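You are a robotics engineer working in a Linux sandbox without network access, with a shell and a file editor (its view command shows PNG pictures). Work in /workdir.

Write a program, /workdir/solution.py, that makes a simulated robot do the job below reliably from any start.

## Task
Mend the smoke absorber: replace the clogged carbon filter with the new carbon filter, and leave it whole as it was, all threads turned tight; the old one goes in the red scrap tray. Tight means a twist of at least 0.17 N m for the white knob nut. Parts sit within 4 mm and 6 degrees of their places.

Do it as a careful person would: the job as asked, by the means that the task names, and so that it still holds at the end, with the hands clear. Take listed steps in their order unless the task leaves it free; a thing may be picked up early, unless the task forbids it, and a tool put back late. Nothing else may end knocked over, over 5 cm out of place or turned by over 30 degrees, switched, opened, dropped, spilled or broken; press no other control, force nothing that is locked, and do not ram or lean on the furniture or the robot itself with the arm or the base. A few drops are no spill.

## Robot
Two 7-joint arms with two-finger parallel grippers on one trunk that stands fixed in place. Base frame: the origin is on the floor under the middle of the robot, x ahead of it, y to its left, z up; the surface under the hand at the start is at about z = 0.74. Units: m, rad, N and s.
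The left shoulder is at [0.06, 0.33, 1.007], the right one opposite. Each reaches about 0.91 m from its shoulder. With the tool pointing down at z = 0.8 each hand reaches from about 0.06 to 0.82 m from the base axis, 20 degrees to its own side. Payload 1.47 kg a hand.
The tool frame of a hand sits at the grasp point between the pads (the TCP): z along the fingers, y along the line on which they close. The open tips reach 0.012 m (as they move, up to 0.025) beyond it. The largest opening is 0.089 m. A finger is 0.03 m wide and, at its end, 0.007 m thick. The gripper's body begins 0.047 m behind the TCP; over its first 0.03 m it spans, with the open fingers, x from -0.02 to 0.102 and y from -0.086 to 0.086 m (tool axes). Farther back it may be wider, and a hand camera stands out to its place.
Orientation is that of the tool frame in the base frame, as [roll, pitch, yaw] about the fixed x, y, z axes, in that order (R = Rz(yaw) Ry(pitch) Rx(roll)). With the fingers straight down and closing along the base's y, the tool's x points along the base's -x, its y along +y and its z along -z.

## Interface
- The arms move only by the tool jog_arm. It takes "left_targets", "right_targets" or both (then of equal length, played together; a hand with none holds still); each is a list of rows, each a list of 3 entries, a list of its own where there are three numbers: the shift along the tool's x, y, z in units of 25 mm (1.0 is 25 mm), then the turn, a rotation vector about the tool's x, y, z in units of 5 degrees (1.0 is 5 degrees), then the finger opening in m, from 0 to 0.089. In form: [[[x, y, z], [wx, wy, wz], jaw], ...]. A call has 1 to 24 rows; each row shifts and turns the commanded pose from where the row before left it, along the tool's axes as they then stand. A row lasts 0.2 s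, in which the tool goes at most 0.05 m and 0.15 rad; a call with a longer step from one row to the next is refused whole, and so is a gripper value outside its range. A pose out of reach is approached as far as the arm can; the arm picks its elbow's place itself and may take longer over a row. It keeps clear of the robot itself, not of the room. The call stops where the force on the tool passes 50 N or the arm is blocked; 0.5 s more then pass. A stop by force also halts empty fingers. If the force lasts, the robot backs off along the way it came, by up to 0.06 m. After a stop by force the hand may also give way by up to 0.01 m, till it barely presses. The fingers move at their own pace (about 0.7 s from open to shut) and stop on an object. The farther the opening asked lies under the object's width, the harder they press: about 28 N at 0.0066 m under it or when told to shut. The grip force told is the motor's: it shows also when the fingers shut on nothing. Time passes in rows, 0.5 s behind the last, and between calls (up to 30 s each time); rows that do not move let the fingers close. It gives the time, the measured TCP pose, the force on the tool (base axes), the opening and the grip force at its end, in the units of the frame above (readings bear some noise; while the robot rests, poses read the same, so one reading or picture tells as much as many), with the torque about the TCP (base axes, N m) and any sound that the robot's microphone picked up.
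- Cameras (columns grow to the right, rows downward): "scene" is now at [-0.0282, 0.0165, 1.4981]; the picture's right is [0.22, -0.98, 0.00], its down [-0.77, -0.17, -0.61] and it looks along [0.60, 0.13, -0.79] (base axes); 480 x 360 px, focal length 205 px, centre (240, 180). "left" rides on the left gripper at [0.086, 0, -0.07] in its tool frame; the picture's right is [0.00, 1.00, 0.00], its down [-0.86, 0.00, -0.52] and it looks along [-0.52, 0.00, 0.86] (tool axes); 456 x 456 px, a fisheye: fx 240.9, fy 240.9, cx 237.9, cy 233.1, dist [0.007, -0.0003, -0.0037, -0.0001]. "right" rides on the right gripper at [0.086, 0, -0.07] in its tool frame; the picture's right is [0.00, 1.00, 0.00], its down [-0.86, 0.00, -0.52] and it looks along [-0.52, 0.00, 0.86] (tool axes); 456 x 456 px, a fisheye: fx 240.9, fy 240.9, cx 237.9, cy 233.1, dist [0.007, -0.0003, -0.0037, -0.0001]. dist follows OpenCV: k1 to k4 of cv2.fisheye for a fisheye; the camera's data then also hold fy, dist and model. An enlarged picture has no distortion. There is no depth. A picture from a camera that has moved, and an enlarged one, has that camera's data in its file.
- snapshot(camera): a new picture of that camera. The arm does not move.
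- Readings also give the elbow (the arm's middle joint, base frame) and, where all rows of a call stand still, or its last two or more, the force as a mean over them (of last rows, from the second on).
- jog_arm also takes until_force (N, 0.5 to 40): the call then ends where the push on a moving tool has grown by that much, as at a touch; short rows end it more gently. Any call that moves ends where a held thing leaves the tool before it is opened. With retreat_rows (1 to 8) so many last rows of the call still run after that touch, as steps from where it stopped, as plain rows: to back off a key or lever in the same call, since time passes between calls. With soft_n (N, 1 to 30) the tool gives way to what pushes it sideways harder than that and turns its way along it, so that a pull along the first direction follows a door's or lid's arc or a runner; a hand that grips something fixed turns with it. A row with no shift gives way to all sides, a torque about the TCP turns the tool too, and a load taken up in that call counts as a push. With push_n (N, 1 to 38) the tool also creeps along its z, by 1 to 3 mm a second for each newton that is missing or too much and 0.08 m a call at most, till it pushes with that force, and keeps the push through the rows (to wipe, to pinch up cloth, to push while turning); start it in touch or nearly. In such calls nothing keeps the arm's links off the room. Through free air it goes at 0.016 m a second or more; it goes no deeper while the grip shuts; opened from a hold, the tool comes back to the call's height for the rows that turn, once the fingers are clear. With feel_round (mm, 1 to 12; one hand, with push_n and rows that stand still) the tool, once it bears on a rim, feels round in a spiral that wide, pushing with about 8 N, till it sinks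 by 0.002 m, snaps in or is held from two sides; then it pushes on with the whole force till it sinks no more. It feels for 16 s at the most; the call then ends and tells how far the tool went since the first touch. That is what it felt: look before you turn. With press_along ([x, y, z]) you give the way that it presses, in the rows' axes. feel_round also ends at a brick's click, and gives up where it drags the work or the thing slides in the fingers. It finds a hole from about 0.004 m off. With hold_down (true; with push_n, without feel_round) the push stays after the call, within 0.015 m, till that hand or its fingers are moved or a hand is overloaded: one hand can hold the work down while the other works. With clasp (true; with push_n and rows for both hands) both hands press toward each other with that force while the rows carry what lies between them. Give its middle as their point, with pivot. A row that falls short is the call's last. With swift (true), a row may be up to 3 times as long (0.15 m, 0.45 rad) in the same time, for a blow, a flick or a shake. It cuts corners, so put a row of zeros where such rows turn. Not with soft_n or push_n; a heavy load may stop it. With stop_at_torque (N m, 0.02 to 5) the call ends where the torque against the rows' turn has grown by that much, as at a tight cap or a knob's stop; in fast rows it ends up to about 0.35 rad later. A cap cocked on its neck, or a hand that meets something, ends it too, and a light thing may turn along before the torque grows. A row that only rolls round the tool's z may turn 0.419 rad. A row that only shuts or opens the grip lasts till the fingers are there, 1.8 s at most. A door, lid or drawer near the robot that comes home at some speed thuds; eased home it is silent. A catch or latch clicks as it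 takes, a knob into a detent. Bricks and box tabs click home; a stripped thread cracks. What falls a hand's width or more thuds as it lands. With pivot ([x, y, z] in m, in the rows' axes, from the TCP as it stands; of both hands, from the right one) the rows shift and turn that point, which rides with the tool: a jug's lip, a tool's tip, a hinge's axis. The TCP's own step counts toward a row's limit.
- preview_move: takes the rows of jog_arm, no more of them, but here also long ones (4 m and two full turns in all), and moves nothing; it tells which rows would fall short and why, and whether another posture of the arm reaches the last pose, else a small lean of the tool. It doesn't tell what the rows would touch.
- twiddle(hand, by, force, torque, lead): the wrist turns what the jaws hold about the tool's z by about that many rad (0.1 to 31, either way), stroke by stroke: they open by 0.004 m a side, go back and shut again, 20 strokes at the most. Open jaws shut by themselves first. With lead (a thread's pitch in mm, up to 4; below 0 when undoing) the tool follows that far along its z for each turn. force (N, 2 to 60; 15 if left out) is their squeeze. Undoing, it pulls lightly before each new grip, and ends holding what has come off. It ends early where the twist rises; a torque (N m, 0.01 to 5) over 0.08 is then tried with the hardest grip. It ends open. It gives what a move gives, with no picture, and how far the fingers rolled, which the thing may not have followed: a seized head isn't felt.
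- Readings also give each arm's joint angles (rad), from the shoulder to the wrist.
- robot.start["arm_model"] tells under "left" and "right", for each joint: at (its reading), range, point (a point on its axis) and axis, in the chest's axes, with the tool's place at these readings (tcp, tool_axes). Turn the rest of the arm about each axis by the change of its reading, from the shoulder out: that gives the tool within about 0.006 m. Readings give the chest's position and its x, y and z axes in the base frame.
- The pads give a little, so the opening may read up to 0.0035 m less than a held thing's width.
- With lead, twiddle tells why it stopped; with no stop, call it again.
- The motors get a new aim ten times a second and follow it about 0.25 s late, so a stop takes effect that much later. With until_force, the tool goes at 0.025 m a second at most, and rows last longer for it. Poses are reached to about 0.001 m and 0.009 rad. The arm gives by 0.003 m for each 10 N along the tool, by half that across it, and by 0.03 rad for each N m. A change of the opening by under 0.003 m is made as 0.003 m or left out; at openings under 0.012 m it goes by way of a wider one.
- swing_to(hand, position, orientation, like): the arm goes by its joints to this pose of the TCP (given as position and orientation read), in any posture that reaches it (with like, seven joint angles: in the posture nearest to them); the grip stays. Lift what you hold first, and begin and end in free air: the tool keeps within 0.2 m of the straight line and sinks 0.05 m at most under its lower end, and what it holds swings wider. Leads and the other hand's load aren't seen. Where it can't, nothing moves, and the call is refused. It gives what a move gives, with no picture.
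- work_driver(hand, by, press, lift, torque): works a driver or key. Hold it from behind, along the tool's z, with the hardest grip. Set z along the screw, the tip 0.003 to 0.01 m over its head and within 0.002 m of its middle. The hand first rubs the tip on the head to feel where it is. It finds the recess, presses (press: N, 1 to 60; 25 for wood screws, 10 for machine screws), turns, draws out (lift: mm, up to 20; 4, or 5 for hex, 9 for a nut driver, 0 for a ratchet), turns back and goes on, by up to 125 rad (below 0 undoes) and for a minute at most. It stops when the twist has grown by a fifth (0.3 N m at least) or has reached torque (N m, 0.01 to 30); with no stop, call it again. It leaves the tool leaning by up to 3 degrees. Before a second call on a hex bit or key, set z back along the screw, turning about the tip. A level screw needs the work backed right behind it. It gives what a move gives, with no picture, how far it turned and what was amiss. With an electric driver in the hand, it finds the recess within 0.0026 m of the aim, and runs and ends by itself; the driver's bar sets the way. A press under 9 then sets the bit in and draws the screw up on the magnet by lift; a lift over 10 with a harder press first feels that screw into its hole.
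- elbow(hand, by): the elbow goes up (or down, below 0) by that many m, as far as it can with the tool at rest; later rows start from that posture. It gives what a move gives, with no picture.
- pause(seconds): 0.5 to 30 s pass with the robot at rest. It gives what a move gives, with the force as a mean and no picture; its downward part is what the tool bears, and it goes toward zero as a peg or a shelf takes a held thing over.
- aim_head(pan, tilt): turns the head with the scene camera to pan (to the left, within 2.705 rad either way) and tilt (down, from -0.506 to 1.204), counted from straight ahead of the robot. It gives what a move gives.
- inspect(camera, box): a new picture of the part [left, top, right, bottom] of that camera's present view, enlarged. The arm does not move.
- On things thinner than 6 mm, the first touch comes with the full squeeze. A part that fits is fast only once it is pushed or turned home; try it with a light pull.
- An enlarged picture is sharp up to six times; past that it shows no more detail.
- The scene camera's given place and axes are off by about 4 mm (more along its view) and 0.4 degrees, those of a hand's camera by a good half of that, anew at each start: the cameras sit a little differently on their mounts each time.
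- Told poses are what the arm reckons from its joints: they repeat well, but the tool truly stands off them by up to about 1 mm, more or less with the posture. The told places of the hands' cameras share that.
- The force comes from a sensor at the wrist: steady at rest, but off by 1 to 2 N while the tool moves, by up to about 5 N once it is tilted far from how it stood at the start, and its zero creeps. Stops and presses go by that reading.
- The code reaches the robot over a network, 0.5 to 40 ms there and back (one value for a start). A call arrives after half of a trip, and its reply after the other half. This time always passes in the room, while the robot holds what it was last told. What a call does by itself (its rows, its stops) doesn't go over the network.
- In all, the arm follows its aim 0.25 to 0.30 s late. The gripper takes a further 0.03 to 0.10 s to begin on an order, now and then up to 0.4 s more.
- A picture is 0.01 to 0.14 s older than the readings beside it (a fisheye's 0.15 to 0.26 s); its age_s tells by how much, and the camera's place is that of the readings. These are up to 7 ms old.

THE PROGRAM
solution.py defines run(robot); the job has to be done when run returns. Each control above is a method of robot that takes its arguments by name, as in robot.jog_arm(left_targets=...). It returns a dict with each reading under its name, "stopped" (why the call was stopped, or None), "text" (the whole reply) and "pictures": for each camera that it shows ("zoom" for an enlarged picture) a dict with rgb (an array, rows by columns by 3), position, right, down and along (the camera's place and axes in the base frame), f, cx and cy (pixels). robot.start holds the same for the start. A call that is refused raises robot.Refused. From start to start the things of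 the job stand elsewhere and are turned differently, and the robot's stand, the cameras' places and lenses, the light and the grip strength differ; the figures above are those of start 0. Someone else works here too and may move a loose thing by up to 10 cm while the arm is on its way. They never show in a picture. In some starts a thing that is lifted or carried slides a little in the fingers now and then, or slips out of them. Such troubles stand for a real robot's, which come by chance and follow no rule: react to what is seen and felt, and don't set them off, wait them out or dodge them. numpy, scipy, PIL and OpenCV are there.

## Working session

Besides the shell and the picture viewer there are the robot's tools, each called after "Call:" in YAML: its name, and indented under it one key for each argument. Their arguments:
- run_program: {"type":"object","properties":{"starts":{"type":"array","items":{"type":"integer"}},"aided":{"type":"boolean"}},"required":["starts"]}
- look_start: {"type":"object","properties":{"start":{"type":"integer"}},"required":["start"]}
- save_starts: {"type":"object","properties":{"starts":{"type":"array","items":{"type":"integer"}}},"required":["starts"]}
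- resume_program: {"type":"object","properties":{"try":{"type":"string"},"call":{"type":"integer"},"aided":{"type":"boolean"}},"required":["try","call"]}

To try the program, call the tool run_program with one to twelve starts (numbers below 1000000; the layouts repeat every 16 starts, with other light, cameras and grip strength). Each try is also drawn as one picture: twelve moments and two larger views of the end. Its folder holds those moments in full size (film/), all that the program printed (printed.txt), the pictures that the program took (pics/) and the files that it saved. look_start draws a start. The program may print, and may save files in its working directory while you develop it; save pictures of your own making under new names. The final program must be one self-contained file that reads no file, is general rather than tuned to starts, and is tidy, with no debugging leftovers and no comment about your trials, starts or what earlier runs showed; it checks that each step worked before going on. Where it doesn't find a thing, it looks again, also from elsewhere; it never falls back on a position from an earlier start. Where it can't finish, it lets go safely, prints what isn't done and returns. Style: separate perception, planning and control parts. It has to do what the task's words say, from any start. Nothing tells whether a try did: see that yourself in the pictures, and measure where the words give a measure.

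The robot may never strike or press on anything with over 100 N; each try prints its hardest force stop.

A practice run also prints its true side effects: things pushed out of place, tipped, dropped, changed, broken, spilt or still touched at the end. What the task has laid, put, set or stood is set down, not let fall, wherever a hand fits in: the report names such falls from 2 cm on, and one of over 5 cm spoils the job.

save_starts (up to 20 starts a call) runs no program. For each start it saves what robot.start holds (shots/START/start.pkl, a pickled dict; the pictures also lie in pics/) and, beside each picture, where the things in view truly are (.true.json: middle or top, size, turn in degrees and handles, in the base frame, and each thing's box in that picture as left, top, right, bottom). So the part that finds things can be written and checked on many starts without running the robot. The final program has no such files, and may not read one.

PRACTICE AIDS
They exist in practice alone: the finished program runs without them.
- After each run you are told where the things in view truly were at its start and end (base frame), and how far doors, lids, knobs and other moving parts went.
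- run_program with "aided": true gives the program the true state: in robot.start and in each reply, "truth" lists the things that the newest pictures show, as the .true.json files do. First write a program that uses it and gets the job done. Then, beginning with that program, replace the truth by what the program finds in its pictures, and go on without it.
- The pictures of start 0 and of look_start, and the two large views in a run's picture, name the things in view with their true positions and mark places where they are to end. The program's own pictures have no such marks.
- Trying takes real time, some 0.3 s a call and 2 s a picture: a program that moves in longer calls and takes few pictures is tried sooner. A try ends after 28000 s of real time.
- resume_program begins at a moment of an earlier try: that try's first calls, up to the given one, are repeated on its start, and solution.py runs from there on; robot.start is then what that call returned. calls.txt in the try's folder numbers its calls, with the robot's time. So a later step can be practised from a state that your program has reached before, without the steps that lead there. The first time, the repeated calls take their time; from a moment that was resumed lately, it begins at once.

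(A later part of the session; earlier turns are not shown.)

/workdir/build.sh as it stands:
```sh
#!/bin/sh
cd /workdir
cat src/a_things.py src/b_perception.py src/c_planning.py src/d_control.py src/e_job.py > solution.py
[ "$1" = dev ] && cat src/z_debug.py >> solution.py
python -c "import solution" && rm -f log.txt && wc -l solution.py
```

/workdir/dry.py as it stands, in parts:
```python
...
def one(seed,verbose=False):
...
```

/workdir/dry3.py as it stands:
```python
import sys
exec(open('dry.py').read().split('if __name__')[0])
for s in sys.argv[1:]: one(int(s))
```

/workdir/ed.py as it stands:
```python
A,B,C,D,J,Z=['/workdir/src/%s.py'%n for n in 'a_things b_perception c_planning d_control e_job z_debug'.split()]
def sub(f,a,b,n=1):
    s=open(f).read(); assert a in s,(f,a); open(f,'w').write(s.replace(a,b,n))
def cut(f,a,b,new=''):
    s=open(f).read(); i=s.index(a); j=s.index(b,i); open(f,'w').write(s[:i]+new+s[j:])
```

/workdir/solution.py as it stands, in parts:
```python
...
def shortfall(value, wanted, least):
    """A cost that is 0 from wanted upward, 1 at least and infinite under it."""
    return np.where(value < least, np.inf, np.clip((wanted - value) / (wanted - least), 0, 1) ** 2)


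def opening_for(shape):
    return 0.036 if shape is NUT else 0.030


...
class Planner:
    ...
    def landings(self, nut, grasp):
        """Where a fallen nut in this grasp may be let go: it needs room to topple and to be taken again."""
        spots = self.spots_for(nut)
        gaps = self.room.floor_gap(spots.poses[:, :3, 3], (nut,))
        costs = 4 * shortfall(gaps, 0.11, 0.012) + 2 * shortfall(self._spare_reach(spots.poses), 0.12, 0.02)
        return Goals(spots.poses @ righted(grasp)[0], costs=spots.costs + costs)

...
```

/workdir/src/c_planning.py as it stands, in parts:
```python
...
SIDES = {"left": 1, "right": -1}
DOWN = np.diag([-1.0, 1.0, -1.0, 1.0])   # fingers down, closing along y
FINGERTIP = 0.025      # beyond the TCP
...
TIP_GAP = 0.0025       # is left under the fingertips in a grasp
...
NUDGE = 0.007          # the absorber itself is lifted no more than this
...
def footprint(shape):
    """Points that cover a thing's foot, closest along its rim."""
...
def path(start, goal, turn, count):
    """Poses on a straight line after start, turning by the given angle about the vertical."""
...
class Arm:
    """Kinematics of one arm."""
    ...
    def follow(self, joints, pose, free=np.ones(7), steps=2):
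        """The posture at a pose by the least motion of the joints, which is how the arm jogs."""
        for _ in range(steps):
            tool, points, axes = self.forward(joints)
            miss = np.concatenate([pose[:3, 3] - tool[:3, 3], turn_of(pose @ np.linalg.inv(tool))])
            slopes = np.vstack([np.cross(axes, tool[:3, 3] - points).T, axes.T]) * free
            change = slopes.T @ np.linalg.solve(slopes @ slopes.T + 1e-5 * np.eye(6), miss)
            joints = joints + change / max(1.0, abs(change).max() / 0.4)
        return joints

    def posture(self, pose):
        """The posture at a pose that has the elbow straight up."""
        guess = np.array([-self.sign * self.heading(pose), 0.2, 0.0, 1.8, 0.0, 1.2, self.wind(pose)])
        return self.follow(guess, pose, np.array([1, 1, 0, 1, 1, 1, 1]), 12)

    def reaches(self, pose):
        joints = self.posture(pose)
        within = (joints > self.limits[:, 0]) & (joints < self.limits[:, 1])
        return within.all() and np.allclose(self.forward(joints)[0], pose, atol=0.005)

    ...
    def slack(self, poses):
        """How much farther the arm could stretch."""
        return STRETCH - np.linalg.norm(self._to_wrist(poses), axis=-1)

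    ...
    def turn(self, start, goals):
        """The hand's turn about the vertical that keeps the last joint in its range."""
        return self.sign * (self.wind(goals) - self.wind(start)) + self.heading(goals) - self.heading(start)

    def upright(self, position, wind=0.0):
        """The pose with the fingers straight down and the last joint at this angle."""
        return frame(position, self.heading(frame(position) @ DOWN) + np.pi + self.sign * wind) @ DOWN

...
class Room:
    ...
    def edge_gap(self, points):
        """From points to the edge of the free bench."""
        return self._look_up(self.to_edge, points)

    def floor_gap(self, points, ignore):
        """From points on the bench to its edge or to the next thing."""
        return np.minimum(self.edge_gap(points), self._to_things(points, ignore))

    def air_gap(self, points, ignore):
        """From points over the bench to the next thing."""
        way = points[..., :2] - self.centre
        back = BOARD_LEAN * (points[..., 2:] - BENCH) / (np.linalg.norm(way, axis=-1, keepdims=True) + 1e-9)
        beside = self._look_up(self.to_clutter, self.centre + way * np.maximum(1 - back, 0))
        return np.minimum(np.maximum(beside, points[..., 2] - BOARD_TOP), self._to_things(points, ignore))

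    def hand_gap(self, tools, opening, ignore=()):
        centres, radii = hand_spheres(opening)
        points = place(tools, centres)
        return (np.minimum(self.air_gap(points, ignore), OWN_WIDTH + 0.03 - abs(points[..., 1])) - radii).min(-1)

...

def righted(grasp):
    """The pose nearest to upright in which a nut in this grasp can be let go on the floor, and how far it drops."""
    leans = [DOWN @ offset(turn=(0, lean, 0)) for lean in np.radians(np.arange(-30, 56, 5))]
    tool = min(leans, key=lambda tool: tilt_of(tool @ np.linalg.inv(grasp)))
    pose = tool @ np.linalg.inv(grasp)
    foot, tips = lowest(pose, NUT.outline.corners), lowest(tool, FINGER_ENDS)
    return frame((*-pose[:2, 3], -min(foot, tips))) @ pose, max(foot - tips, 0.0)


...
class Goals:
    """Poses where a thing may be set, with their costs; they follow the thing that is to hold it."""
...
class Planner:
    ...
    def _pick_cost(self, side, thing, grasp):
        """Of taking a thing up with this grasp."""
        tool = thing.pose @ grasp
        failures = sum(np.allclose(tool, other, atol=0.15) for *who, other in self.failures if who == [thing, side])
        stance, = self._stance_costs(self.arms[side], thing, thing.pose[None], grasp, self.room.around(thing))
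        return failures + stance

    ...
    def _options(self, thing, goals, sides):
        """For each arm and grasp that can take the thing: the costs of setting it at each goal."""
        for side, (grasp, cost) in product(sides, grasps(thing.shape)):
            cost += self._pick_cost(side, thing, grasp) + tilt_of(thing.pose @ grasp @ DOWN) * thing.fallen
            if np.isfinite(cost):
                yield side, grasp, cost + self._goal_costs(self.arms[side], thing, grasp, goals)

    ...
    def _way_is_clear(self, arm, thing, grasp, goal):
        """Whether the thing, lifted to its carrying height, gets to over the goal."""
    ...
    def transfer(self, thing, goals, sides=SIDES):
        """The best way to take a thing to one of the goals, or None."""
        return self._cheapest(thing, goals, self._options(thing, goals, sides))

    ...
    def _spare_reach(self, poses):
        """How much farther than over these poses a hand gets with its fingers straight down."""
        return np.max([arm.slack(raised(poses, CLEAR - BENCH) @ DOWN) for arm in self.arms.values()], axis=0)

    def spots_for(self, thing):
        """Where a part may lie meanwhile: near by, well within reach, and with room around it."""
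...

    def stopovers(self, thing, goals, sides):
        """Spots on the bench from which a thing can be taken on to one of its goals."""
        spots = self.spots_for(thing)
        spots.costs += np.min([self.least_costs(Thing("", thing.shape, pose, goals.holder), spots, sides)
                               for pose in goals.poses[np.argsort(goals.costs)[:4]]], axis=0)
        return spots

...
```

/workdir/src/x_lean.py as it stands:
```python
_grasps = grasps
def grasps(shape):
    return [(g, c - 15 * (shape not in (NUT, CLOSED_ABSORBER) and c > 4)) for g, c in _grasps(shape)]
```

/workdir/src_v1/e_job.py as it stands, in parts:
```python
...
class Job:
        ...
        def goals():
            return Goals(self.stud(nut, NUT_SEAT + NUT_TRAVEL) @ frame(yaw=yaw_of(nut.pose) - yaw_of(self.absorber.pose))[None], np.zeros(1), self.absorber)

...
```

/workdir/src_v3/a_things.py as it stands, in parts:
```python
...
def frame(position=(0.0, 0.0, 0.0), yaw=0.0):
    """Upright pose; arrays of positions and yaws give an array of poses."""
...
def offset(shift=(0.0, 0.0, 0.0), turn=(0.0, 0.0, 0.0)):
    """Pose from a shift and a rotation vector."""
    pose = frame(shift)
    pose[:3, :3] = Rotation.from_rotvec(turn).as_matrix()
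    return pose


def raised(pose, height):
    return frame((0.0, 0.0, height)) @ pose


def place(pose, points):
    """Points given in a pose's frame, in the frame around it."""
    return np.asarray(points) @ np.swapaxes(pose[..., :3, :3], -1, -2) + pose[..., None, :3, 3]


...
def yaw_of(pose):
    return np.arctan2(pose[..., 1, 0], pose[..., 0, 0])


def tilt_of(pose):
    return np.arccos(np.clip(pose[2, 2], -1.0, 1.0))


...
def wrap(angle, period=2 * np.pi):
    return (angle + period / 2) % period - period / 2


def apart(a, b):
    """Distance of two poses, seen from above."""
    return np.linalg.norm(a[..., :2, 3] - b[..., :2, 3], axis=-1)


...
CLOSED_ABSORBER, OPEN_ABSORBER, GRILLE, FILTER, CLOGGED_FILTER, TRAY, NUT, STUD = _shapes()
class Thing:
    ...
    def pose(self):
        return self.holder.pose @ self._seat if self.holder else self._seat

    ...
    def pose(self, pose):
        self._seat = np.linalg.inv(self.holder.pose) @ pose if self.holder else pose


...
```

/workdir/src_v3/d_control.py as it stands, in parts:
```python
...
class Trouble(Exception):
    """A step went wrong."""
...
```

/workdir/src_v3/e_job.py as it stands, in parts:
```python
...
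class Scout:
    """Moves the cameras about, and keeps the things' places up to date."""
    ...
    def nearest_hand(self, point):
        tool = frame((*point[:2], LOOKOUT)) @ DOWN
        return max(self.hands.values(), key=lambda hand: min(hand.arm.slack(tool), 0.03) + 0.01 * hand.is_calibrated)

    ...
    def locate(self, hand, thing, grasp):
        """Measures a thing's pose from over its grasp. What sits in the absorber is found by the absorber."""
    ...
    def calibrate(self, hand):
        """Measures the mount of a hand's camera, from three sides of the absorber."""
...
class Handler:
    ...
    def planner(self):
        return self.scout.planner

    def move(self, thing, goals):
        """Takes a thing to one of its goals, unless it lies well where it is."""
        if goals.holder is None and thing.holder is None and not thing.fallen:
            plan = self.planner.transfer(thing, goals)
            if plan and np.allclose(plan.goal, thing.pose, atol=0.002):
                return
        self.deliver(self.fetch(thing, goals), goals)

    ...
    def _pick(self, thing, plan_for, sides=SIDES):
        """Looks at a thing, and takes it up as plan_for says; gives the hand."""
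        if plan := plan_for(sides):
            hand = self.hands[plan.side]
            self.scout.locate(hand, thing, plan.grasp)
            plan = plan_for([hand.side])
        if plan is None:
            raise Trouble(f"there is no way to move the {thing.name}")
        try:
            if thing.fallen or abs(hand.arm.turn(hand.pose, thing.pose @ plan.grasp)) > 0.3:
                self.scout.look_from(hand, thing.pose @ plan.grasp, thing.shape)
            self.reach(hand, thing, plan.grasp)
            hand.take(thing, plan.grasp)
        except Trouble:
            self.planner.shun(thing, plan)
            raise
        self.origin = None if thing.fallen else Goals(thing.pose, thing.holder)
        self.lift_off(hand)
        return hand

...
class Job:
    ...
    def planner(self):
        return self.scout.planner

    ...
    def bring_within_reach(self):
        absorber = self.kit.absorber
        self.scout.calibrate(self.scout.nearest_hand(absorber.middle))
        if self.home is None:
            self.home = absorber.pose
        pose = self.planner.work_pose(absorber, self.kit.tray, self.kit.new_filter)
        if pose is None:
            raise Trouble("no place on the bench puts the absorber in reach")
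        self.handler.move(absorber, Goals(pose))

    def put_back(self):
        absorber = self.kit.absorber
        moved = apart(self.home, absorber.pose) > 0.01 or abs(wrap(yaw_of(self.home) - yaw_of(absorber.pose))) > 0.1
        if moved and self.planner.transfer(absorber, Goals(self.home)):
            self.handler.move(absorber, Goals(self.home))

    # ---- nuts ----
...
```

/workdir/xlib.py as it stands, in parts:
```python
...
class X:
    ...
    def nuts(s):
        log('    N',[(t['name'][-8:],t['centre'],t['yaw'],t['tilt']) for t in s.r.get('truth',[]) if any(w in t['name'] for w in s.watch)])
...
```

```bash
cd /workdir && OMP_NUM_THREADS=1 python - <<'EOF'
exec(open('dry.py').read().split('if __name__')[0])
st=pickle.load(open('shots/0/start.pkl','rb')); arm=Arm('left',st)
for lean in (20,30,40):
  for z in (0.77,0.875):
    print('lean',lean,'z',z)
    for wind in (0.03,0.06,0.1,0.15,0.2,0.3,0.45):
        out=[]
        for x in np.arange(0.4,0.9,0.05):
            p=arm.upright((x,0.33,z),wind)@offset(turn=(0,np.radians(lean),0)); q=arm.posture(p)
            out.append(f"{q[4]:5.1f}{q[5]:5.1f}{'+' if arm.reaches(p) else '#'}")
        print(f' {wind:4}',' '.join(out))
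EOF
```

```text
lean 20 z 0.77
 0.03   0.2 -0.2+   0.3 -0.1+  -0.5 -0.0+  -0.2  0.0+  -0.1  0.1+  -0.1  0.2+  -0.0  0.3+  -0.0  0.4+  -0.0  0.5+  -0.0  0.8+
 0.06   0.4 -0.2+   0.7 -0.1+  -0.7 -0.0+  -0.3  0.0+  -0.2  0.1+  -0.1  0.2+  -0.1  0.3+  -0.1  0.4+  -0.0  0.5+  -0.0  0.8+
  0.1   0.6 -0.2+   1.1 -0.1#  -0.8 -0.0+  -0.4  0.0+  -0.3  0.1+  -0.2  0.2+  -0.1  0.3+  -0.1  0.4+  -0.1  0.5+  -0.1  0.8+
 0.15   0.9 -0.2+  -1.3 -0.0+  -0.9  0.0+  -0.6  0.1+  -0.4  0.1+  -0.2  0.2+  -0.2  0.3+  -0.1  0.4+  -0.1  0.5+  -0.1  0.8+
  0.2  -1.6 -0.0+  -1.3  0.0+  -1.0  0.0+  -0.7  0.1+  -0.4  0.1+  -0.3  0.2+  -0.2  0.3+  -0.2  0.4+  -0.1  0.6+  -0.1  0.8+
  0.3  -1.5  0.0+  -1.3  0.1+  -1.0  0.1+  -0.8  0.1+  -0.6  0.2+  -0.4  0.2+  -0.3  0.3+  -0.2  0.4+  -0.2  0.6+  -0.2  0.8+
 0.45  -1.4  0.1+  -1.2  0.1+  -1.0  0.1+  -0.8  0.2+  -0.7  0.2+  -0.5  0.3+  -0.4  0.4+  -0.3  0.5+  -0.3  0.6+  -0.2  0.9+
lean 20 z 0.875
 0.03  -0.0  0.4+  -0.0  0.3+  -0.0  0.3+  -0.0  0.3+  -0.0  0.4+  -0.0  0.4+  -0.0  0.5+  -0.0  0.6+  -0.0  0.7+  -0.0  1.0+
 0.06  -0.1  0.4+  -0.1  0.3+  -0.1  0.3+  -0.1  0.3+  -0.1  0.4+  -0.1  0.4+  -0.0  0.5+  -0.0  0.6+  -0.0  0.7+  -0.0  1.0+
  0.1  -0.1  0.4+  -0.1  0.3+  -0.1  0.3+  -0.1  0.3+  -0.1  0.4+  -0.1  0.4+  -0.1  0.5+  -0.1  0.6+  -0.1  0.7+  -0.0  1.0+
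 0.15  -0.1  0.4+  -0.2  0.3+  -0.2  0.3+  -0.2  0.3+  -0.1  0.4+  -0.1  0.4+  -0.1  0.5+  -0.1  0.6+  -0.1  0.7+  -0.1  1.0+
  0.2  -0.2  0.4+  -0.2  0.3+  -0.2  0.3+  -0.2  0.4+  -0.2  0.4+  -0.2  0.4+  -0.1  0.5+  -0.1  0.6+  -0.1  0.7+  -0.1  1.0+
  0.3  -0.3  0.4+  -0.3  0.4+  -0.3  0.4+  -0.3  0.4+  -0.3  0.4+  -0.2  0.5+  -0.2  0.5+  -0.2  0.6+  -0.2  0.8+  -0.1  1.0+
 0.45  -0.4  0.5+  -0.4  0.4+  -0.4  0.4+  -0.4  0.4+  -0.4  0.5+  -0.3  0.5+  -0.3  0.6+  -0.3  0.7+  -0.2  0.8+  -0.2  1.1+
lean 30 z 0.77
 0.03   0.1 -0.6+   0.1 -0.5+   0.1 -0.4+   0.1 -0.3+   0.2 -0.2+   0.5 -0.1+  -0.3 -0.0+  -0.1  0.1+  -0.1  0.2+  -0.0  0.4+
 0.06   0.1 -0.6+   0.1 -0.5+   0.2 -0.4+   0.2 -0.3+   0.3 -0.2+  -1.1 -0.0+  -0.5  0.0+  -0.2  0.1+  -0.1  0.2+  -0.1  0.4+
  0.1   0.2 -0.6+   0.2 -0.5+   0.3 -0.4+  -2.2 -0.0+  -1.7 -0.0+  -1.2 -0.0+  -0.7  0.0+  -0.4  0.1+  -0.2  0.2+  -0.1  0.4+
 0.15   0.3 -0.6+  -2.6  0.1+  -2.4  0.0+  -2.1  0.0+  -1.7  0.0+  -1.2  0.0+  -0.8  0.1+  -0.5  0.1+  -0.3  0.2+  -0.2  0.4+
  0.2  -2.6  0.1+  -2.4  0.1+  -2.2  0.1+  -2.0  0.0+  -1.6  0.0+  -1.2  0.1+  -0.9  0.1+  -0.6  0.2+  -0.4  0.3+  -0.3  0.4+
  0.3  -2.3  0.2+  -2.2  0.1+  -2.0  0.1+  -1.8  0.1+  -1.5  0.1+  -1.2  0.1+  -1.0  0.2+  -0.7  0.2+  -0.5  0.3+  -0.4  0.5+
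 0.45  -2.1  0.2+  -1.9  0.2+  -1.8  0.2+  -1.6  0.2+  -1.4  0.2+  -1.2  0.2+  -1.0  0.3+  -0.8  0.3+  -0.6  0.4+  -0.5  0.6+
lean 30 z 0.875
 0.03  -0.1  0.1+  -0.1  0.0+  -0.2  0.0+  -0.1  0.0+  -0.1  0.1+  -0.1  0.1+  -0.1  0.2+  -0.1  0.3+  -0.0  0.4+  -0.0  0.5+
 0.06  -0.2  0.1+  -0.2  0.0+  -0.3  0.0+  -0.3  0.0+  -0.2  0.1+  -0.2  0.1+  -0.1  0.2+  -0.1  0.3+  -0.1  0.4+  -0.1  0.6+
  0.1  -0.3  0.1+  -0.4  0.0+  -0.5  0.0+  -0.4  0.1+  -0.4  0.1+  -0.3  0.1+  -0.2  0.2+  -0.2  0.3+  -0.1  0.4+  -0.1  0.6+
 0.15  -0.4  0.1+  -0.5  0.1+  -0.6  0.1+  -0.6  0.1+  -0.5  0.1+  -0.4  0.2+  -0.3  0.2+  -0.2  0.3+  -0.2  0.4+  -0.2  0.6+
  0.2  -0.5  0.2+  -0.7  0.1+  -0.7  0.1+  -0.7  0.1+  -0.6  0.1+  -0.5  0.2+  -0.4  0.3+  -0.3  0.3+  -0.3  0.4+  -0.2  0.6+
  0.3  -0.7  0.2+  -0.8  0.2+  -0.8  0.2+  -0.8  0.2+  -0.7  0.2+  -0.6  0.2+  -0.5  0.3+  -0.4  0.4+  -0.4  0.5+  -0.3  0.6+
 0.45  -0.8  0.3+  -0.9  0.3+  -0.9  0.3+  -0.9  0.3+  -0.8  0.3+  -0.7  0.3+  -0.6  0.4+  -0.5  0.5+  -0.5  0.6+  -0.4  0.7+
lean 40 z 0.77
 0.03   0.1 -1.0+   0.1 -0.9+   0.1 -0.7+   0.1 -0.6+   0.1 -0.5+   0.1 -0.4+   0.1 -0.3+   0.2 -0.2+  -0.7 -0.0+  -0.2  0.1+
 0.06   0.1 -1.0+   0.1 -0.9+   0.1 -0.7+   0.1 -0.6+   0.1 -0.5+   0.2 -0.4+   0.2 -0.3+  -1.6 -0.0+  -0.9 -0.0+  -0.3  0.1+
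  0.1   0.2 -1.0+   0.2 -0.9+   0.2 -0.7+   0.2 -0.6+  -2.7  0.1+  -2.5  0.0+  -2.1 -0.0+  -1.6 -0.0+  -1.0  0.0+  -0.5  0.1+
 0.15   0.3 -1.0+  -2.8  0.3+  -2.8  0.3+  -2.7  0.2+  -2.6  0.1+  -2.4  0.1+  -2.0  0.0+  -1.6  0.0+  -1.1  0.1+  -0.6  0.1+
  0.2  -2.7  0.3#  -2.7  0.3+  -2.7  0.3+  -2.6  0.2+  -2.5  0.2+  -2.2  0.1+  -1.9  0.1+  -1.5  0.1+  -1.1  0.1+  -0.7  0.2+
  0.3  -2.5  0.4+  -2.5  0.3+  -2.5  0.3+  -2.4  0.3+  -2.2  0.2+  -2.0  0.2+  -1.8  0.2+  -1.5  0.2+  -1.2  0.2+  -0.8  0.3+
 0.45  -2.3  0.4+  -2.2  0.4+  -2.2  0.4+  -2.1  0.3+  -2.0  0.3+  -1.8  0.3+  -1.6  0.3+  -1.4  0.3+  -1.1  0.3+  -0.9  0.4+
lean 40 z 0.875
 0.03  -0.3 -0.2#   0.3 -0.3+   0.2 -0.3+   0.2 -0.3+   0.3 -0.2+   0.5 -0.2+  -0.8 -0.1+  -0.3 -0.0+  -0.1  0.1+  -0.1  0.2+
 0.06  -0.3 -0.2#   0.5 -0.3+   0.4 -0.3+   0.4 -0.3+   0.5 -0.2+  -1.4 -0.1+  -0.9 -0.0+  -0.5  0.0+  -0.3  0.1+  -0.2  0.2+
  0.1  -0.6 -0.2#  -0.6 -0.2#  -2.3 -0.0+  -2.1 -0.0+  -1.8 -0.0+  -1.4 -0.0+  -1.0 -0.0+  -0.7  0.0+  -0.4  0.1+  -0.3  0.2+
 0.15  -1.5 -0.1#  -2.2 -0.0+  -2.1  0.0+  -2.0  0.0+  -1.7  0.0+  -1.4  0.0+  -1.1  0.0+  -0.8  0.1+  -0.5  0.2+  -0.4  0.3+
  0.2  -1.9 -0.0+  -2.0  0.0+  -2.0  0.0+  -1.9  0.1+  -1.7  0.1+  -1.4  0.1+  -1.2  0.1+  -0.9  0.1+  -0.7  0.2+  -0.5  0.3+
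  0.3  -1.6  0.1+  -1.8  0.1+  -1.8  0.1+  -1.7  0.1+  -1.6  0.1+  -1.4  0.2+  -1.2  0.2+  -1.0  0.2+  -0.8  0.3+  -0.6  0.4+
 0.45  -1.4  0.3+  -1.5  0.3+  -1.6  0.3+  -1.5  0.3+  -1.4  0.3+  -1.3  0.3+  -1.2  0.3+  -1.0  0.3+  -0.9  0.4+  -0.7  0.5+
```

```bash
cd /workdir && python - <<'EOF'
from ed import *
cut(C,"def grasps(shape):","def righted(grasp)",'''def grasps(shape, fitting=True):
    """The tool's poses in a thing's frame, with their costs.

    A lean lengthens the reach; the deepest holds too poorly for fitting a thing into another.
    """
    if shape is NUT:
        ways = product(np.radians(np.arange(0, 360, 30)), [0.0])
    else:
        ways = product((0.0, np.pi), np.radians([0, 10, 20, 30, -15] + ([] if fitting else [40])))
    return [(frame((0, 0, shape.shoulder + TIP_GAP + 0.015 * abs(np.sin(lean))), yaw) @ DOWN
             @ offset(turn=(0, lean, 0)) @ frame((0, 0, -FINGERTIP)), max(1.5 * lean, -4 * lean, 30 * (lean - 0.55)))
            for yaw, lean in ways]


''')
sub(C,"product(sides, grasps(thing.shape)):","product(sides, grasps(thing.shape, bool(thing.holder or goals.holder))):")
sub(C,"""            joints = joints + change / max(1.0, abs(change).max() / 0.4)
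""","""            joints = joints + change / max(1.0, abs(change).max() / 0.4)
            if abs(change).max() < 1e-4:
                break
""")
sub(C,"np.array([1, 1, 0, 1, 1, 1, 1]), 12)","np.array([1, 1, 0, 1, 1, 1, 1]), 40)")
sub(J,"""        if plan := plan_for(sides):
            hand = self.hands[plan.side]
            self.scout.locate(hand, thing, plan.grasp)
            plan = plan_for([hand.side])
        if plan is None:
            raise Trouble(f"there is no way to move the {thing.name}")
        try:
            if thing.fallen""","""        def planned(among):
            if found := plan_for(among):
                return found
            raise Trouble(f"there is no way to move the {thing.name}")

        plan = planned(sides)
        hand = self.hands[plan.side]
        try:
            self.scout.locate(hand, thing, plan.grasp)
            plan = planned([hand.side])
            if thing.fallen""")
EOF
OMP_NUM_THREADS=1 python - <<'EOF'
exec(open('dry.py').read().split('if __name__')[0])
st=pickle.load(open('shots/0/start.pkl','rb')); arm=Arm('left',st)
r=np.random.default_rng(0)
for lean in (0,20,30,40):
    bad=0;n=0;far=0
    for _ in range(1500):
        p=arm.upright((r.uniform(.38,.9),r.uniform(-.1,.33),r.uniform(.77,.89)),r.uniform(-.5,.5))@offset(turn=(0,np.radians(lean),0))
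        if arm.slack(p)>0.0:
            n+=1; ok=arm.reaches(p); bad+=not ok; far+=ok and abs(arm.posture(p)[4])>1.6
    print(lean,n,bad,far)
EOF
```

```text
0 992 0 0
20 1218 2 0
30 1349 2 87
40 1438 10 480
```

```bash
cd /workdir && (PM=0.25 OMP_NUM_THREADS=1 timeout 570 python dry.py 900 1500 2 > dry_a.txt 2>&1 &) ; OMP_NUM_THREADS=1 python dry3.py 34 27 106 41 67 87 93 119 121 125 183 | cut -c1-100; PM=0.25 OMP_NUM_THREADS=1 timeout 470 python dry.py 901 1500 2 > dry_b.txt 2>&1; sleep 2; wc -l dry_a.txt dry_b.txt; cat dry_a.txt dry_b.txt | grep -v ' ok ' | head -40; cat dry_a.txt dry_b.txt | grep '{' | head -30;  cat dry_a.txt dry_b.txt | grep -o 'w0\.[0-9]*' | sort | tail -4
```

```text
34 map 1 ok second nut  w0.449 8s 
27 map 0 ok first nut  w0.432 9s 
106 map 8 ok new filter  w0.415 8s 
41 map 10 ok grille  w0.452 7s 
67 map 12 ok grille  w0.415 9s 
87 map 9 ok grille  w0.423 7s 
93 map 15 ok grille  w0.450 7s 
119 map 6 ok grille  w0.430 9s 
121 map 4 ok grille  w0.415 7s 
125 map 7 ok grille  w0.415 10s 
183 map 15 ok grille  w0.415 10s 
  66 dry_a.txt
  52 dry_b.txt
 118 total
956 map 7 FAIL bring the absorber within reach: no place on the bench puts the absorber in reach   w0.333 4s smo[ 0.709 -0.077]4 scr[ 0.48  -0.066]-56 new[0.598 0.093]67
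943 map 10 FAIL fit the grille: there is no way to move the grille grille  w0.415 14s smo[0.649 0.059]-47 scr[ 0.536 -0.071]43 new[0.452 0.098]-88
965 map 8 FAIL fit the new filter: there is no way to move the new filter   w0.415 9s smo[0.633 0.002]-22 scr[ 0.735 -0.196]-158 new[0.765 0.163]75
969 map 5 FAIL fit the new filter: there is no way to move the new filter new filter  w0.416 19s smo[ 0.636 -0.033]7 scr[0.438 0.081]-92 new[0.698 0.124]82
w0.455
w0.455
w0.457
w0.459
```

```bash
cd /workdir && python - <<'EOF'
from ed import *
sub(C,'''    def stopovers(self, thing, goals, sides):''','''    def spots_away_from(self, thing, other):
        spots = self.spots_for(thing)
        spots.costs += 12 * np.maximum(0.35 - apart(spots.poses, other.pose), 0)
        return spots

    def stopovers(self, thing, goals, sides):''')
sub(J,'''        absorber = self.kit.absorber
        self.scout.calibrate(self.scout.nearest_hand(absorber.middle))''','''        absorber, new_filter = self.kit.absorber, self.kit.new_filter
        self.scout.calibrate(self.scout.nearest_hand(absorber.middle))''')
sub(J,'''self.kit.tray, self.kit.new_filter)
        if pose is None:
''','''self.kit.tray, new_filter)
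        if pose is None:
            self.handler.move(new_filter, self.planner.spots_away_from(new_filter, absorber))   # to make room
''')
EOF
PM=0 OMP_NUM_THREADS=1 python dry3.py 956 & PM=0 OMP_NUM_THREADS=1 python dry3.py 567; wait; PM=0.25 OMP_NUM_THREADS=1 python - <<'EOF'
exec(open('dry.py').read().split('if __name__')[0])
for seed,name in ((965,'new filter'),(969,'new filter'),(943,'grille')):
    job=one(seed); kit=job.kit; pl=job.planner
    t=[x for x in kit.things if x.name==name][0]
    print('  at',t.pose[:3,3],np.degrees(yaw_of(t.pose)).round())
    for side,arm in pl.arms.items():
        rows=np.array([(arm.slack(t.pose@g),arm.slack(raised(t.pose@g,.1)),pl._pick_cost(side,t,g)) for g,c in grasps(t.shape,False)])
        print('  ',side,rows[:,0].max().round(3),rows[:,1].max().round(3),rows[:,2].min())
EOF
```

```text
567 map 5 NOT BACK 0.041 75   w0.419 9s smo[ 0.69  -0.057]16 scr[ 0.48  -0.002]-70 new[0.632 0.083]9
956 map 7 ok   w0.415 11s 
965 map 8 FAIL fit the new filter: there is no way to move the new filter   w0.415 8s smo[0.633 0.002]-22 scr[ 0.735 -0.196]-158 new[0.765 0.163]75
  at [0.765 0.163 0.74 ] 75.0
   left -0.005 -0.016 inf
   right -0.027 -0.025 inf
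969 map 5 FAIL fit the new filter: there is no way to move the new filter new filter  w0.416 18s smo[ 0.636 -0.033]7 scr[0.438 0.081]-92 new[0.698 0.124]82
  at [0.788 0.114 0.74 ] 82.0
   left -0.031 -0.036 inf
   right -0.041 -0.04 inf
943 map 10 FAIL fit the grille: there is no way to move the grille grille  w0.415 12s smo[0.649 0.059]-47 scr[ 0.536 -0.071]43 new[0.452 0.098]-88
  at [ 0.839 -0.071  0.74 ] -92.0
   left -0.1 -0.1 inf
   right -0.058 -0.059 inf
```

```bash
cd /workdir && PM=0 OMP_NUM_THREADS=1 python - <<'EOF'
exec(open('dry.py').read().split('if __name__')[0])
job=one(567); kit=job.kit; pl=job.planner; t=kit.absorber
print(t.pose[:2,3],np.degrees(yaw_of(t.pose)),job.home[:2,3],np.degrees(yaw_of(job.home)))
for side,grasp,costs in pl._options(t,Goals(job.home),SIDES):
    arm=pl.arms[side]
    start, end = (raised(pose, NUDGE) @ grasp for pose in (t.pose, job.home))
    tools = path(start, end, arm.turn(start, end), 12); feet = place(tools @ np.linalg.inv(grasp), footprint(t.shape))
    print(side,costs,pl.room.hand_gap(tools[1:],0.01,(t,)).min().round(3),pl.room.air_gap(feet,(t,)).min(1))
EOF
```

```text
567 map 5 NOT BACK 0.041 75   w0.419 9s smo[ 0.69  -0.057]16 scr[ 0.48  -0.002]-70 new[0.632 0.083]9
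[ 0.68  -0.097] 91.41451231709323 [ 0.69  -0.057] 16.414512317093223
left [inf] 0.108 [ 0.029  0.033  0.034  0.033  0.031  0.027  0.021  0.012  0.002 -0.005  0.004  0.012]
left [inf] 0.108 [ 0.029  0.033  0.034  0.033  0.031  0.027  0.02   0.012  0.002 -0.005  0.004  0.012]
left [inf] 0.108 [ 0.029  0.032  0.034  0.033  0.031  0.026  0.02   0.012  0.002 -0.005  0.004  0.012]
left [inf] 0.108 [ 0.029  0.033  0.034  0.033  0.031  0.027  0.021  0.013  0.002 -0.004  0.005  0.012]
right [inf] 0.105 [-0.003  0.013  0.018  0.008  0.005  0.027  0.033  0.026 -0.     0.01   0.019  0.012]
right [inf] 0.108 [-0.001  0.015  0.022  0.015  0.005  0.026  0.035  0.029  0.002  0.007  0.018  0.012]
right [inf] 0.111 [0.001 0.018 0.026 0.02  0.002 0.026 0.037 0.031 0.005 0.005 0.017 0.012]
right [inf] 0.105 [-0.006  0.011  0.011  0.001  0.008  0.026  0.03   0.021 -0.004  0.012  0.019  0.012]
right [0.131] 0.105 [ 0.029  0.033  0.034  0.033  0.031  0.027  0.021  0.013  0.003 -0.004  0.005  0.012]
right [0.393] 0.105 [ 0.029  0.033  0.034  0.033  0.031  0.026  0.02   0.013  0.003 -0.003  0.005  0.012]
right [0.654] 0.105 [ 0.029  0.033  0.034  0.033  0.031  0.026  0.02   0.013  0.004 -0.003  0.005  0.012]
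right [0.916] 0.105 [ 0.029  0.033  0.034  0.033  0.031  0.026  0.02   0.013  0.004 -0.003  0.006  0.012]
right [inf] 0.108 [ 0.029  0.033  0.034  0.033  0.031  0.027  0.021  0.013  0.002 -0.004  0.005  0.012]
right [4.575] 0.105 [ 0.029  0.033  0.034  0.033  0.031  0.026  0.02   0.013  0.004 -0.002  0.006  0.012]
```

```bash
cd /workdir && python - <<'EOF'
from ed import *
sub(C,'''    def spots_away_from(self, thing, other):
''','''    def spots_at(self, thing, pose):
        """A pose itself and, failing that, the free spots right around it."""
        poses, _ = self.room.spots(thing.shape, pose, (thing,), 0.02, np.radians([-15, 0, 15]))
        poses = np.concatenate([pose[None], poses])
        return Goals(poses, costs=300 * apart(poses, pose) + 12 * abs(wrap(yaw_of(poses) - yaw_of(pose))))

    def spots_away_from(self, thing, other):
        """Where a part may lie so that it leaves another thing room."""
''')
sub(J,'''        moved = apart(self.home, absorber.pose) > 0.01 or abs(wrap(yaw_of(self.home) - yaw_of(absorber.pose))) > 0.1
        if moved and self.planner.transfer(absorber, Goals(self.home)):
            self.handler.move(absorber, Goals(self.home))
''','''        if apart(self.home, absorber.pose) > 0.01 or abs(wrap(yaw_of(self.home) - yaw_of(absorber.pose))) > 0.1:
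            self.handler.move(absorber, self.planner.spots_at(absorber, self.home))
''')
sub(J,"   # to make room","")
EOF
PM=0 OMP_NUM_THREADS=1 python dry3.py 567 956; awk 'length>120' src/[a-e]*.py
(PM=0.1 OMP_NUM_THREADS=1 timeout 500 python dry.py 1500 2500 2 > dry_a.txt 2>&1 &) ; PM=0.1 OMP_NUM_THREADS=1 timeout 500 python dry.py 1501 2500 2 > dry_b.txt 2>&1; sleep 2; wc -l dry_a.txt dry_b.txt; cat dry_a.txt dry_b.txt | grep -v ' ok ' | head -40; cat dry_a.txt dry_b.txt | grep '{' | head -30;  cat dry_a.txt dry_b.txt | grep -o 'w0\.[0-9]*' | sort | tail -4
```

```text
567 map 5 ok   w0.419 9s 
956 map 7 ok   w0.415 10s 
  53 dry_a.txt
  66 dry_b.txt
 119 total
1518 map 5 FAIL screw the first nut tight: a fallen nut does not stay upright first nut  w0.428 68s smo[ 0.672 -0.015]-50 scr[ 0.449 -0.072]-93 new[0.488 0.121]135
w0.444
w0.447
w0.452
w0.457
```

```bash
cd /workdir && PM=0.1 OMP_NUM_THREADS=1 python - <<'EOF' 2>&1 | head -20
exec(open('dry.py').read().split('if __name__')[0])
_s=Scout._settle
def st(s,t):
    a=t.pose; _s(s,t); print('settle',a[:3,3],np.degrees(tilt_of(a)).round(),t.fallen,'gap',s.room.floor_gap(t.pose[None,:3,3],(t,)),'edge',s.room.edge_gap(t.pose[None,:3,3]),s.planner._spare_reach(t.pose[None]), s.kit.absorber.pose[:2,3],flush=True)
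Scout._settle=st
Job.attempt=lambda s,step,_a=Job.attempt:_a(s,step)
SAME_TRIES=2
one(1518)
EOF
```

```text
settle [0.408 0.29  0.74 ] 0.0 True gap [0.07] edge [0.07] [0.347] [ 0.652 -0.095]
settle [0.428 0.27  0.74 ] 0.0 True gap [0.089] edge [0.089] [0.326] [ 0.652 -0.095]
settle [0.428 0.27  0.74 ] 0.0 True gap [0.089] edge [0.089] [0.326] [ 0.652 -0.095]
settle [0.428 0.27  0.74 ] 0.0 True gap [0.089] edge [0.089] [0.326] [ 0.652 -0.095]
settle [0.428 0.27  0.74 ] 0.0 True gap [0.089] edge [0.089] [0.326] [ 0.652 -0.095]
settle [0.428 0.27  0.74 ] 0.0 True gap [0.089] edge [0.089] [0.326] [ 0.652 -0.095]
settle [0.428 0.27  0.74 ] 0.0 True gap [0.089] edge [0.089] [0.326] [ 0.652 -0.095]
settle [0.428 0.27  0.74 ] 0.0 True gap [0.089] edge [0.089] [0.326] [ 0.652 -0.095]
settle [0.428 0.27  0.74 ] 0.0 True gap [0.089] edge [0.089] [0.326] [ 0.652 -0.095]
settle [0.428 0.27  0.74 ] 0.0 True gap [0.089] edge [0.089] [0.326] [ 0.652 -0.095]
settle [0.428 0.27  0.74 ] 0.0 True gap [0.089] edge [0.089] [0.326] [ 0.652 -0.095]
settle [0.428 0.27  0.74 ] 0.0 True gap [0.089] edge [0.089] [0.326] [ 0.652 -0.095]
settle [0.428 0.27  0.74 ] 0.0 True gap [0.089] edge [0.089] [0.326] [ 0.652 -0.095]
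1518 map 5 FAIL screw the first nut tight: a fallen nut does not stay upright first nut  w0.428 33s smo[ 0.672 -0.015]-50 scr[ 0.449 -0.072]-93 new[0.488 0.121]135
```

```bash
cd /workdir && PM=0.1 OMP_NUM_THREADS=1 python - <<'EOF' 2>&1 | head -50
exec(open('dry.py').read().split('if __name__')[0])
SAME_TRIES=1
job=one(1518); kit=job.kit; pl=job.planner; t=kit.nuts[0]; t.fallen=False
goals=pl.spots_for(t); print(len(goals.poses),np.isfinite(goals.costs).sum())
for side in SIDES:
    print(side,[round(float(pl._pick_cost(side,t,g)),1) for g,c in grasps(NUT)], pl.room.hand_gap(np.array([t.pose@g for g,c in grasps(NUT)]),0.036,(t,)))
for side,grasp,costs in list(pl._options(t,goals,SIDES))[:3]:
    i=costs.argmin(); print(side,costs[i],goals.poses[i][:2,3],pl._way_is_clear(pl.arms[side],t,grasp,goals.poses[i]))
print(pl.transfer(t,goals))
free,cl=G['map']; im=np.dstack([free*200,cl*255,0*cl]).astype(np.uint8); cv2.imwrite('m.png',cv2.resize(im[::-1],None,fx=3,fy=3,interpolation=0))
EOF
```

```text
1518 map 5 FAIL screw the first nut tight: moved first nut  w0.415 12s smo[ 0.672 -0.015]-50 scr[ 0.449 -0.072]-93 new[0.488 0.121]135
8376 6992
left [inf, inf, inf, inf, inf, inf, inf, inf, inf, inf, inf, inf] [-0.015 -0.015 -0.015 -0.015 -0.015 -0.015 -0.018 -0.015 -0.015 -0.015 -0.015 -0.015]
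right [inf, inf, inf, inf, inf, inf, inf, inf, inf, inf, inf, inf] [-0.015 -0.015 -0.015 -0.015 -0.015 -0.015 -0.018 -0.015 -0.015 -0.015 -0.015 -0.015]
None
```

```bash
cd /workdir && python - <<'EOF'
from ed import *
sub(C,'''        costs = 4 * shortfall(gaps, 0.11, 0.012) + 2 * shortfall(self._spare_reach(spots.poses), 0.12, 0.02)
''','''        hand_gaps = self.room.hand_gap(spots.poses @ grasps(NUT)[0][0], opening_for(NUT), (nut,))
        costs = (4 * shortfall(gaps, 0.11, 0.012) + 2 * shortfall(hand_gaps, 0.015, 0.0)
                 + 2 * shortfall(self._spare_reach(spots.poses), 0.12, 0.02))
''')
EOF
PM=0.1 OMP_NUM_THREADS=1 python dry3.py 1518 & OMP_NUM_THREADS=1 python dry3.py 10 34 96 226 27 37 69 139 197 | cut -c1-100; wait; ./build.sh; python - <<'EOF'
import ast,re
s=open('/workdir/solution.py').read(); t=ast.parse(s)
names=set()
for n in ast.walk(t):
    if isinstance(n,(ast.FunctionDef,ast.ClassDef)): names.add(n.name)
    elif isinstance(n,ast.Name) and isinstance(n.ctx,ast.Store): names.add(n.id)
    elif isinstance(n,ast.Attribute) and isinstance(n.ctx,ast.Store): names.add(n.attr)
    elif isinstance(n,ast.alias): names.add(n.asname or n.name)
loads={n.id for n in ast.walk(t) if isinstance(n,ast.Name) and isinstance(n.ctx,ast.Load)}|{n.attr for n in ast.walk(t) if isinstance(n,ast.Attribute) and isinstance(n.ctx,ast.Load)}
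print('unused',names-loads)
for f in ast.walk(t):
    if isinstance(f,ast.FunctionDef):
        l={n.id for n in ast.walk(f) if isinstance(n,ast.Name) and isinstance(n.ctx,ast.Load)}
        st={n.id for n in ast.walk(f) if isinstance(n,ast.Name) and isinstance(n.ctx,ast.Store)}|{a.arg for a in f.args.args}
        u=st-l-{'_','self'}
        if u: print(f.name,u)
print(re.findall(r'.*(?:open\(|truth|pickle|print\().*',s))
EOF
awk 'length>120' solution.py
```

```text
1518 map 5 ok first nut  w0.428 17s 
10 map 12 ok first nut  w0.430 10s 
34 map 1 ok second nut  w0.449 8s 
96 map 13 ok second nut  w0.416 12s 
226 map 14 ok second nut  w0.449 7s 
27 map 0 ok first nut  w0.432 9s 
37 map 2 ok second nut  w0.415 12s 
69 map 0 ok first nut  w0.439 13s 
139 map 7 ok second nut  w0.415 7s 
197 map 14 ok first nut  w0.415 9s 
1997 solution.py
unused {'__init__', '_', 'run'}
['def footprint(shape):', '        gaps = self.floor_gap(place(poses, footprint(shape)), ignore).min(-1)', '        feet = place(tools @ np.linalg.inv(grasp), footprint(thing.shape))', '            print(f"Stopped, since {trouble}. Not done: {\'; \'.join(name for name, _ in steps[done:])}.")', '    print("The smoke absorber is mended.")']
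```

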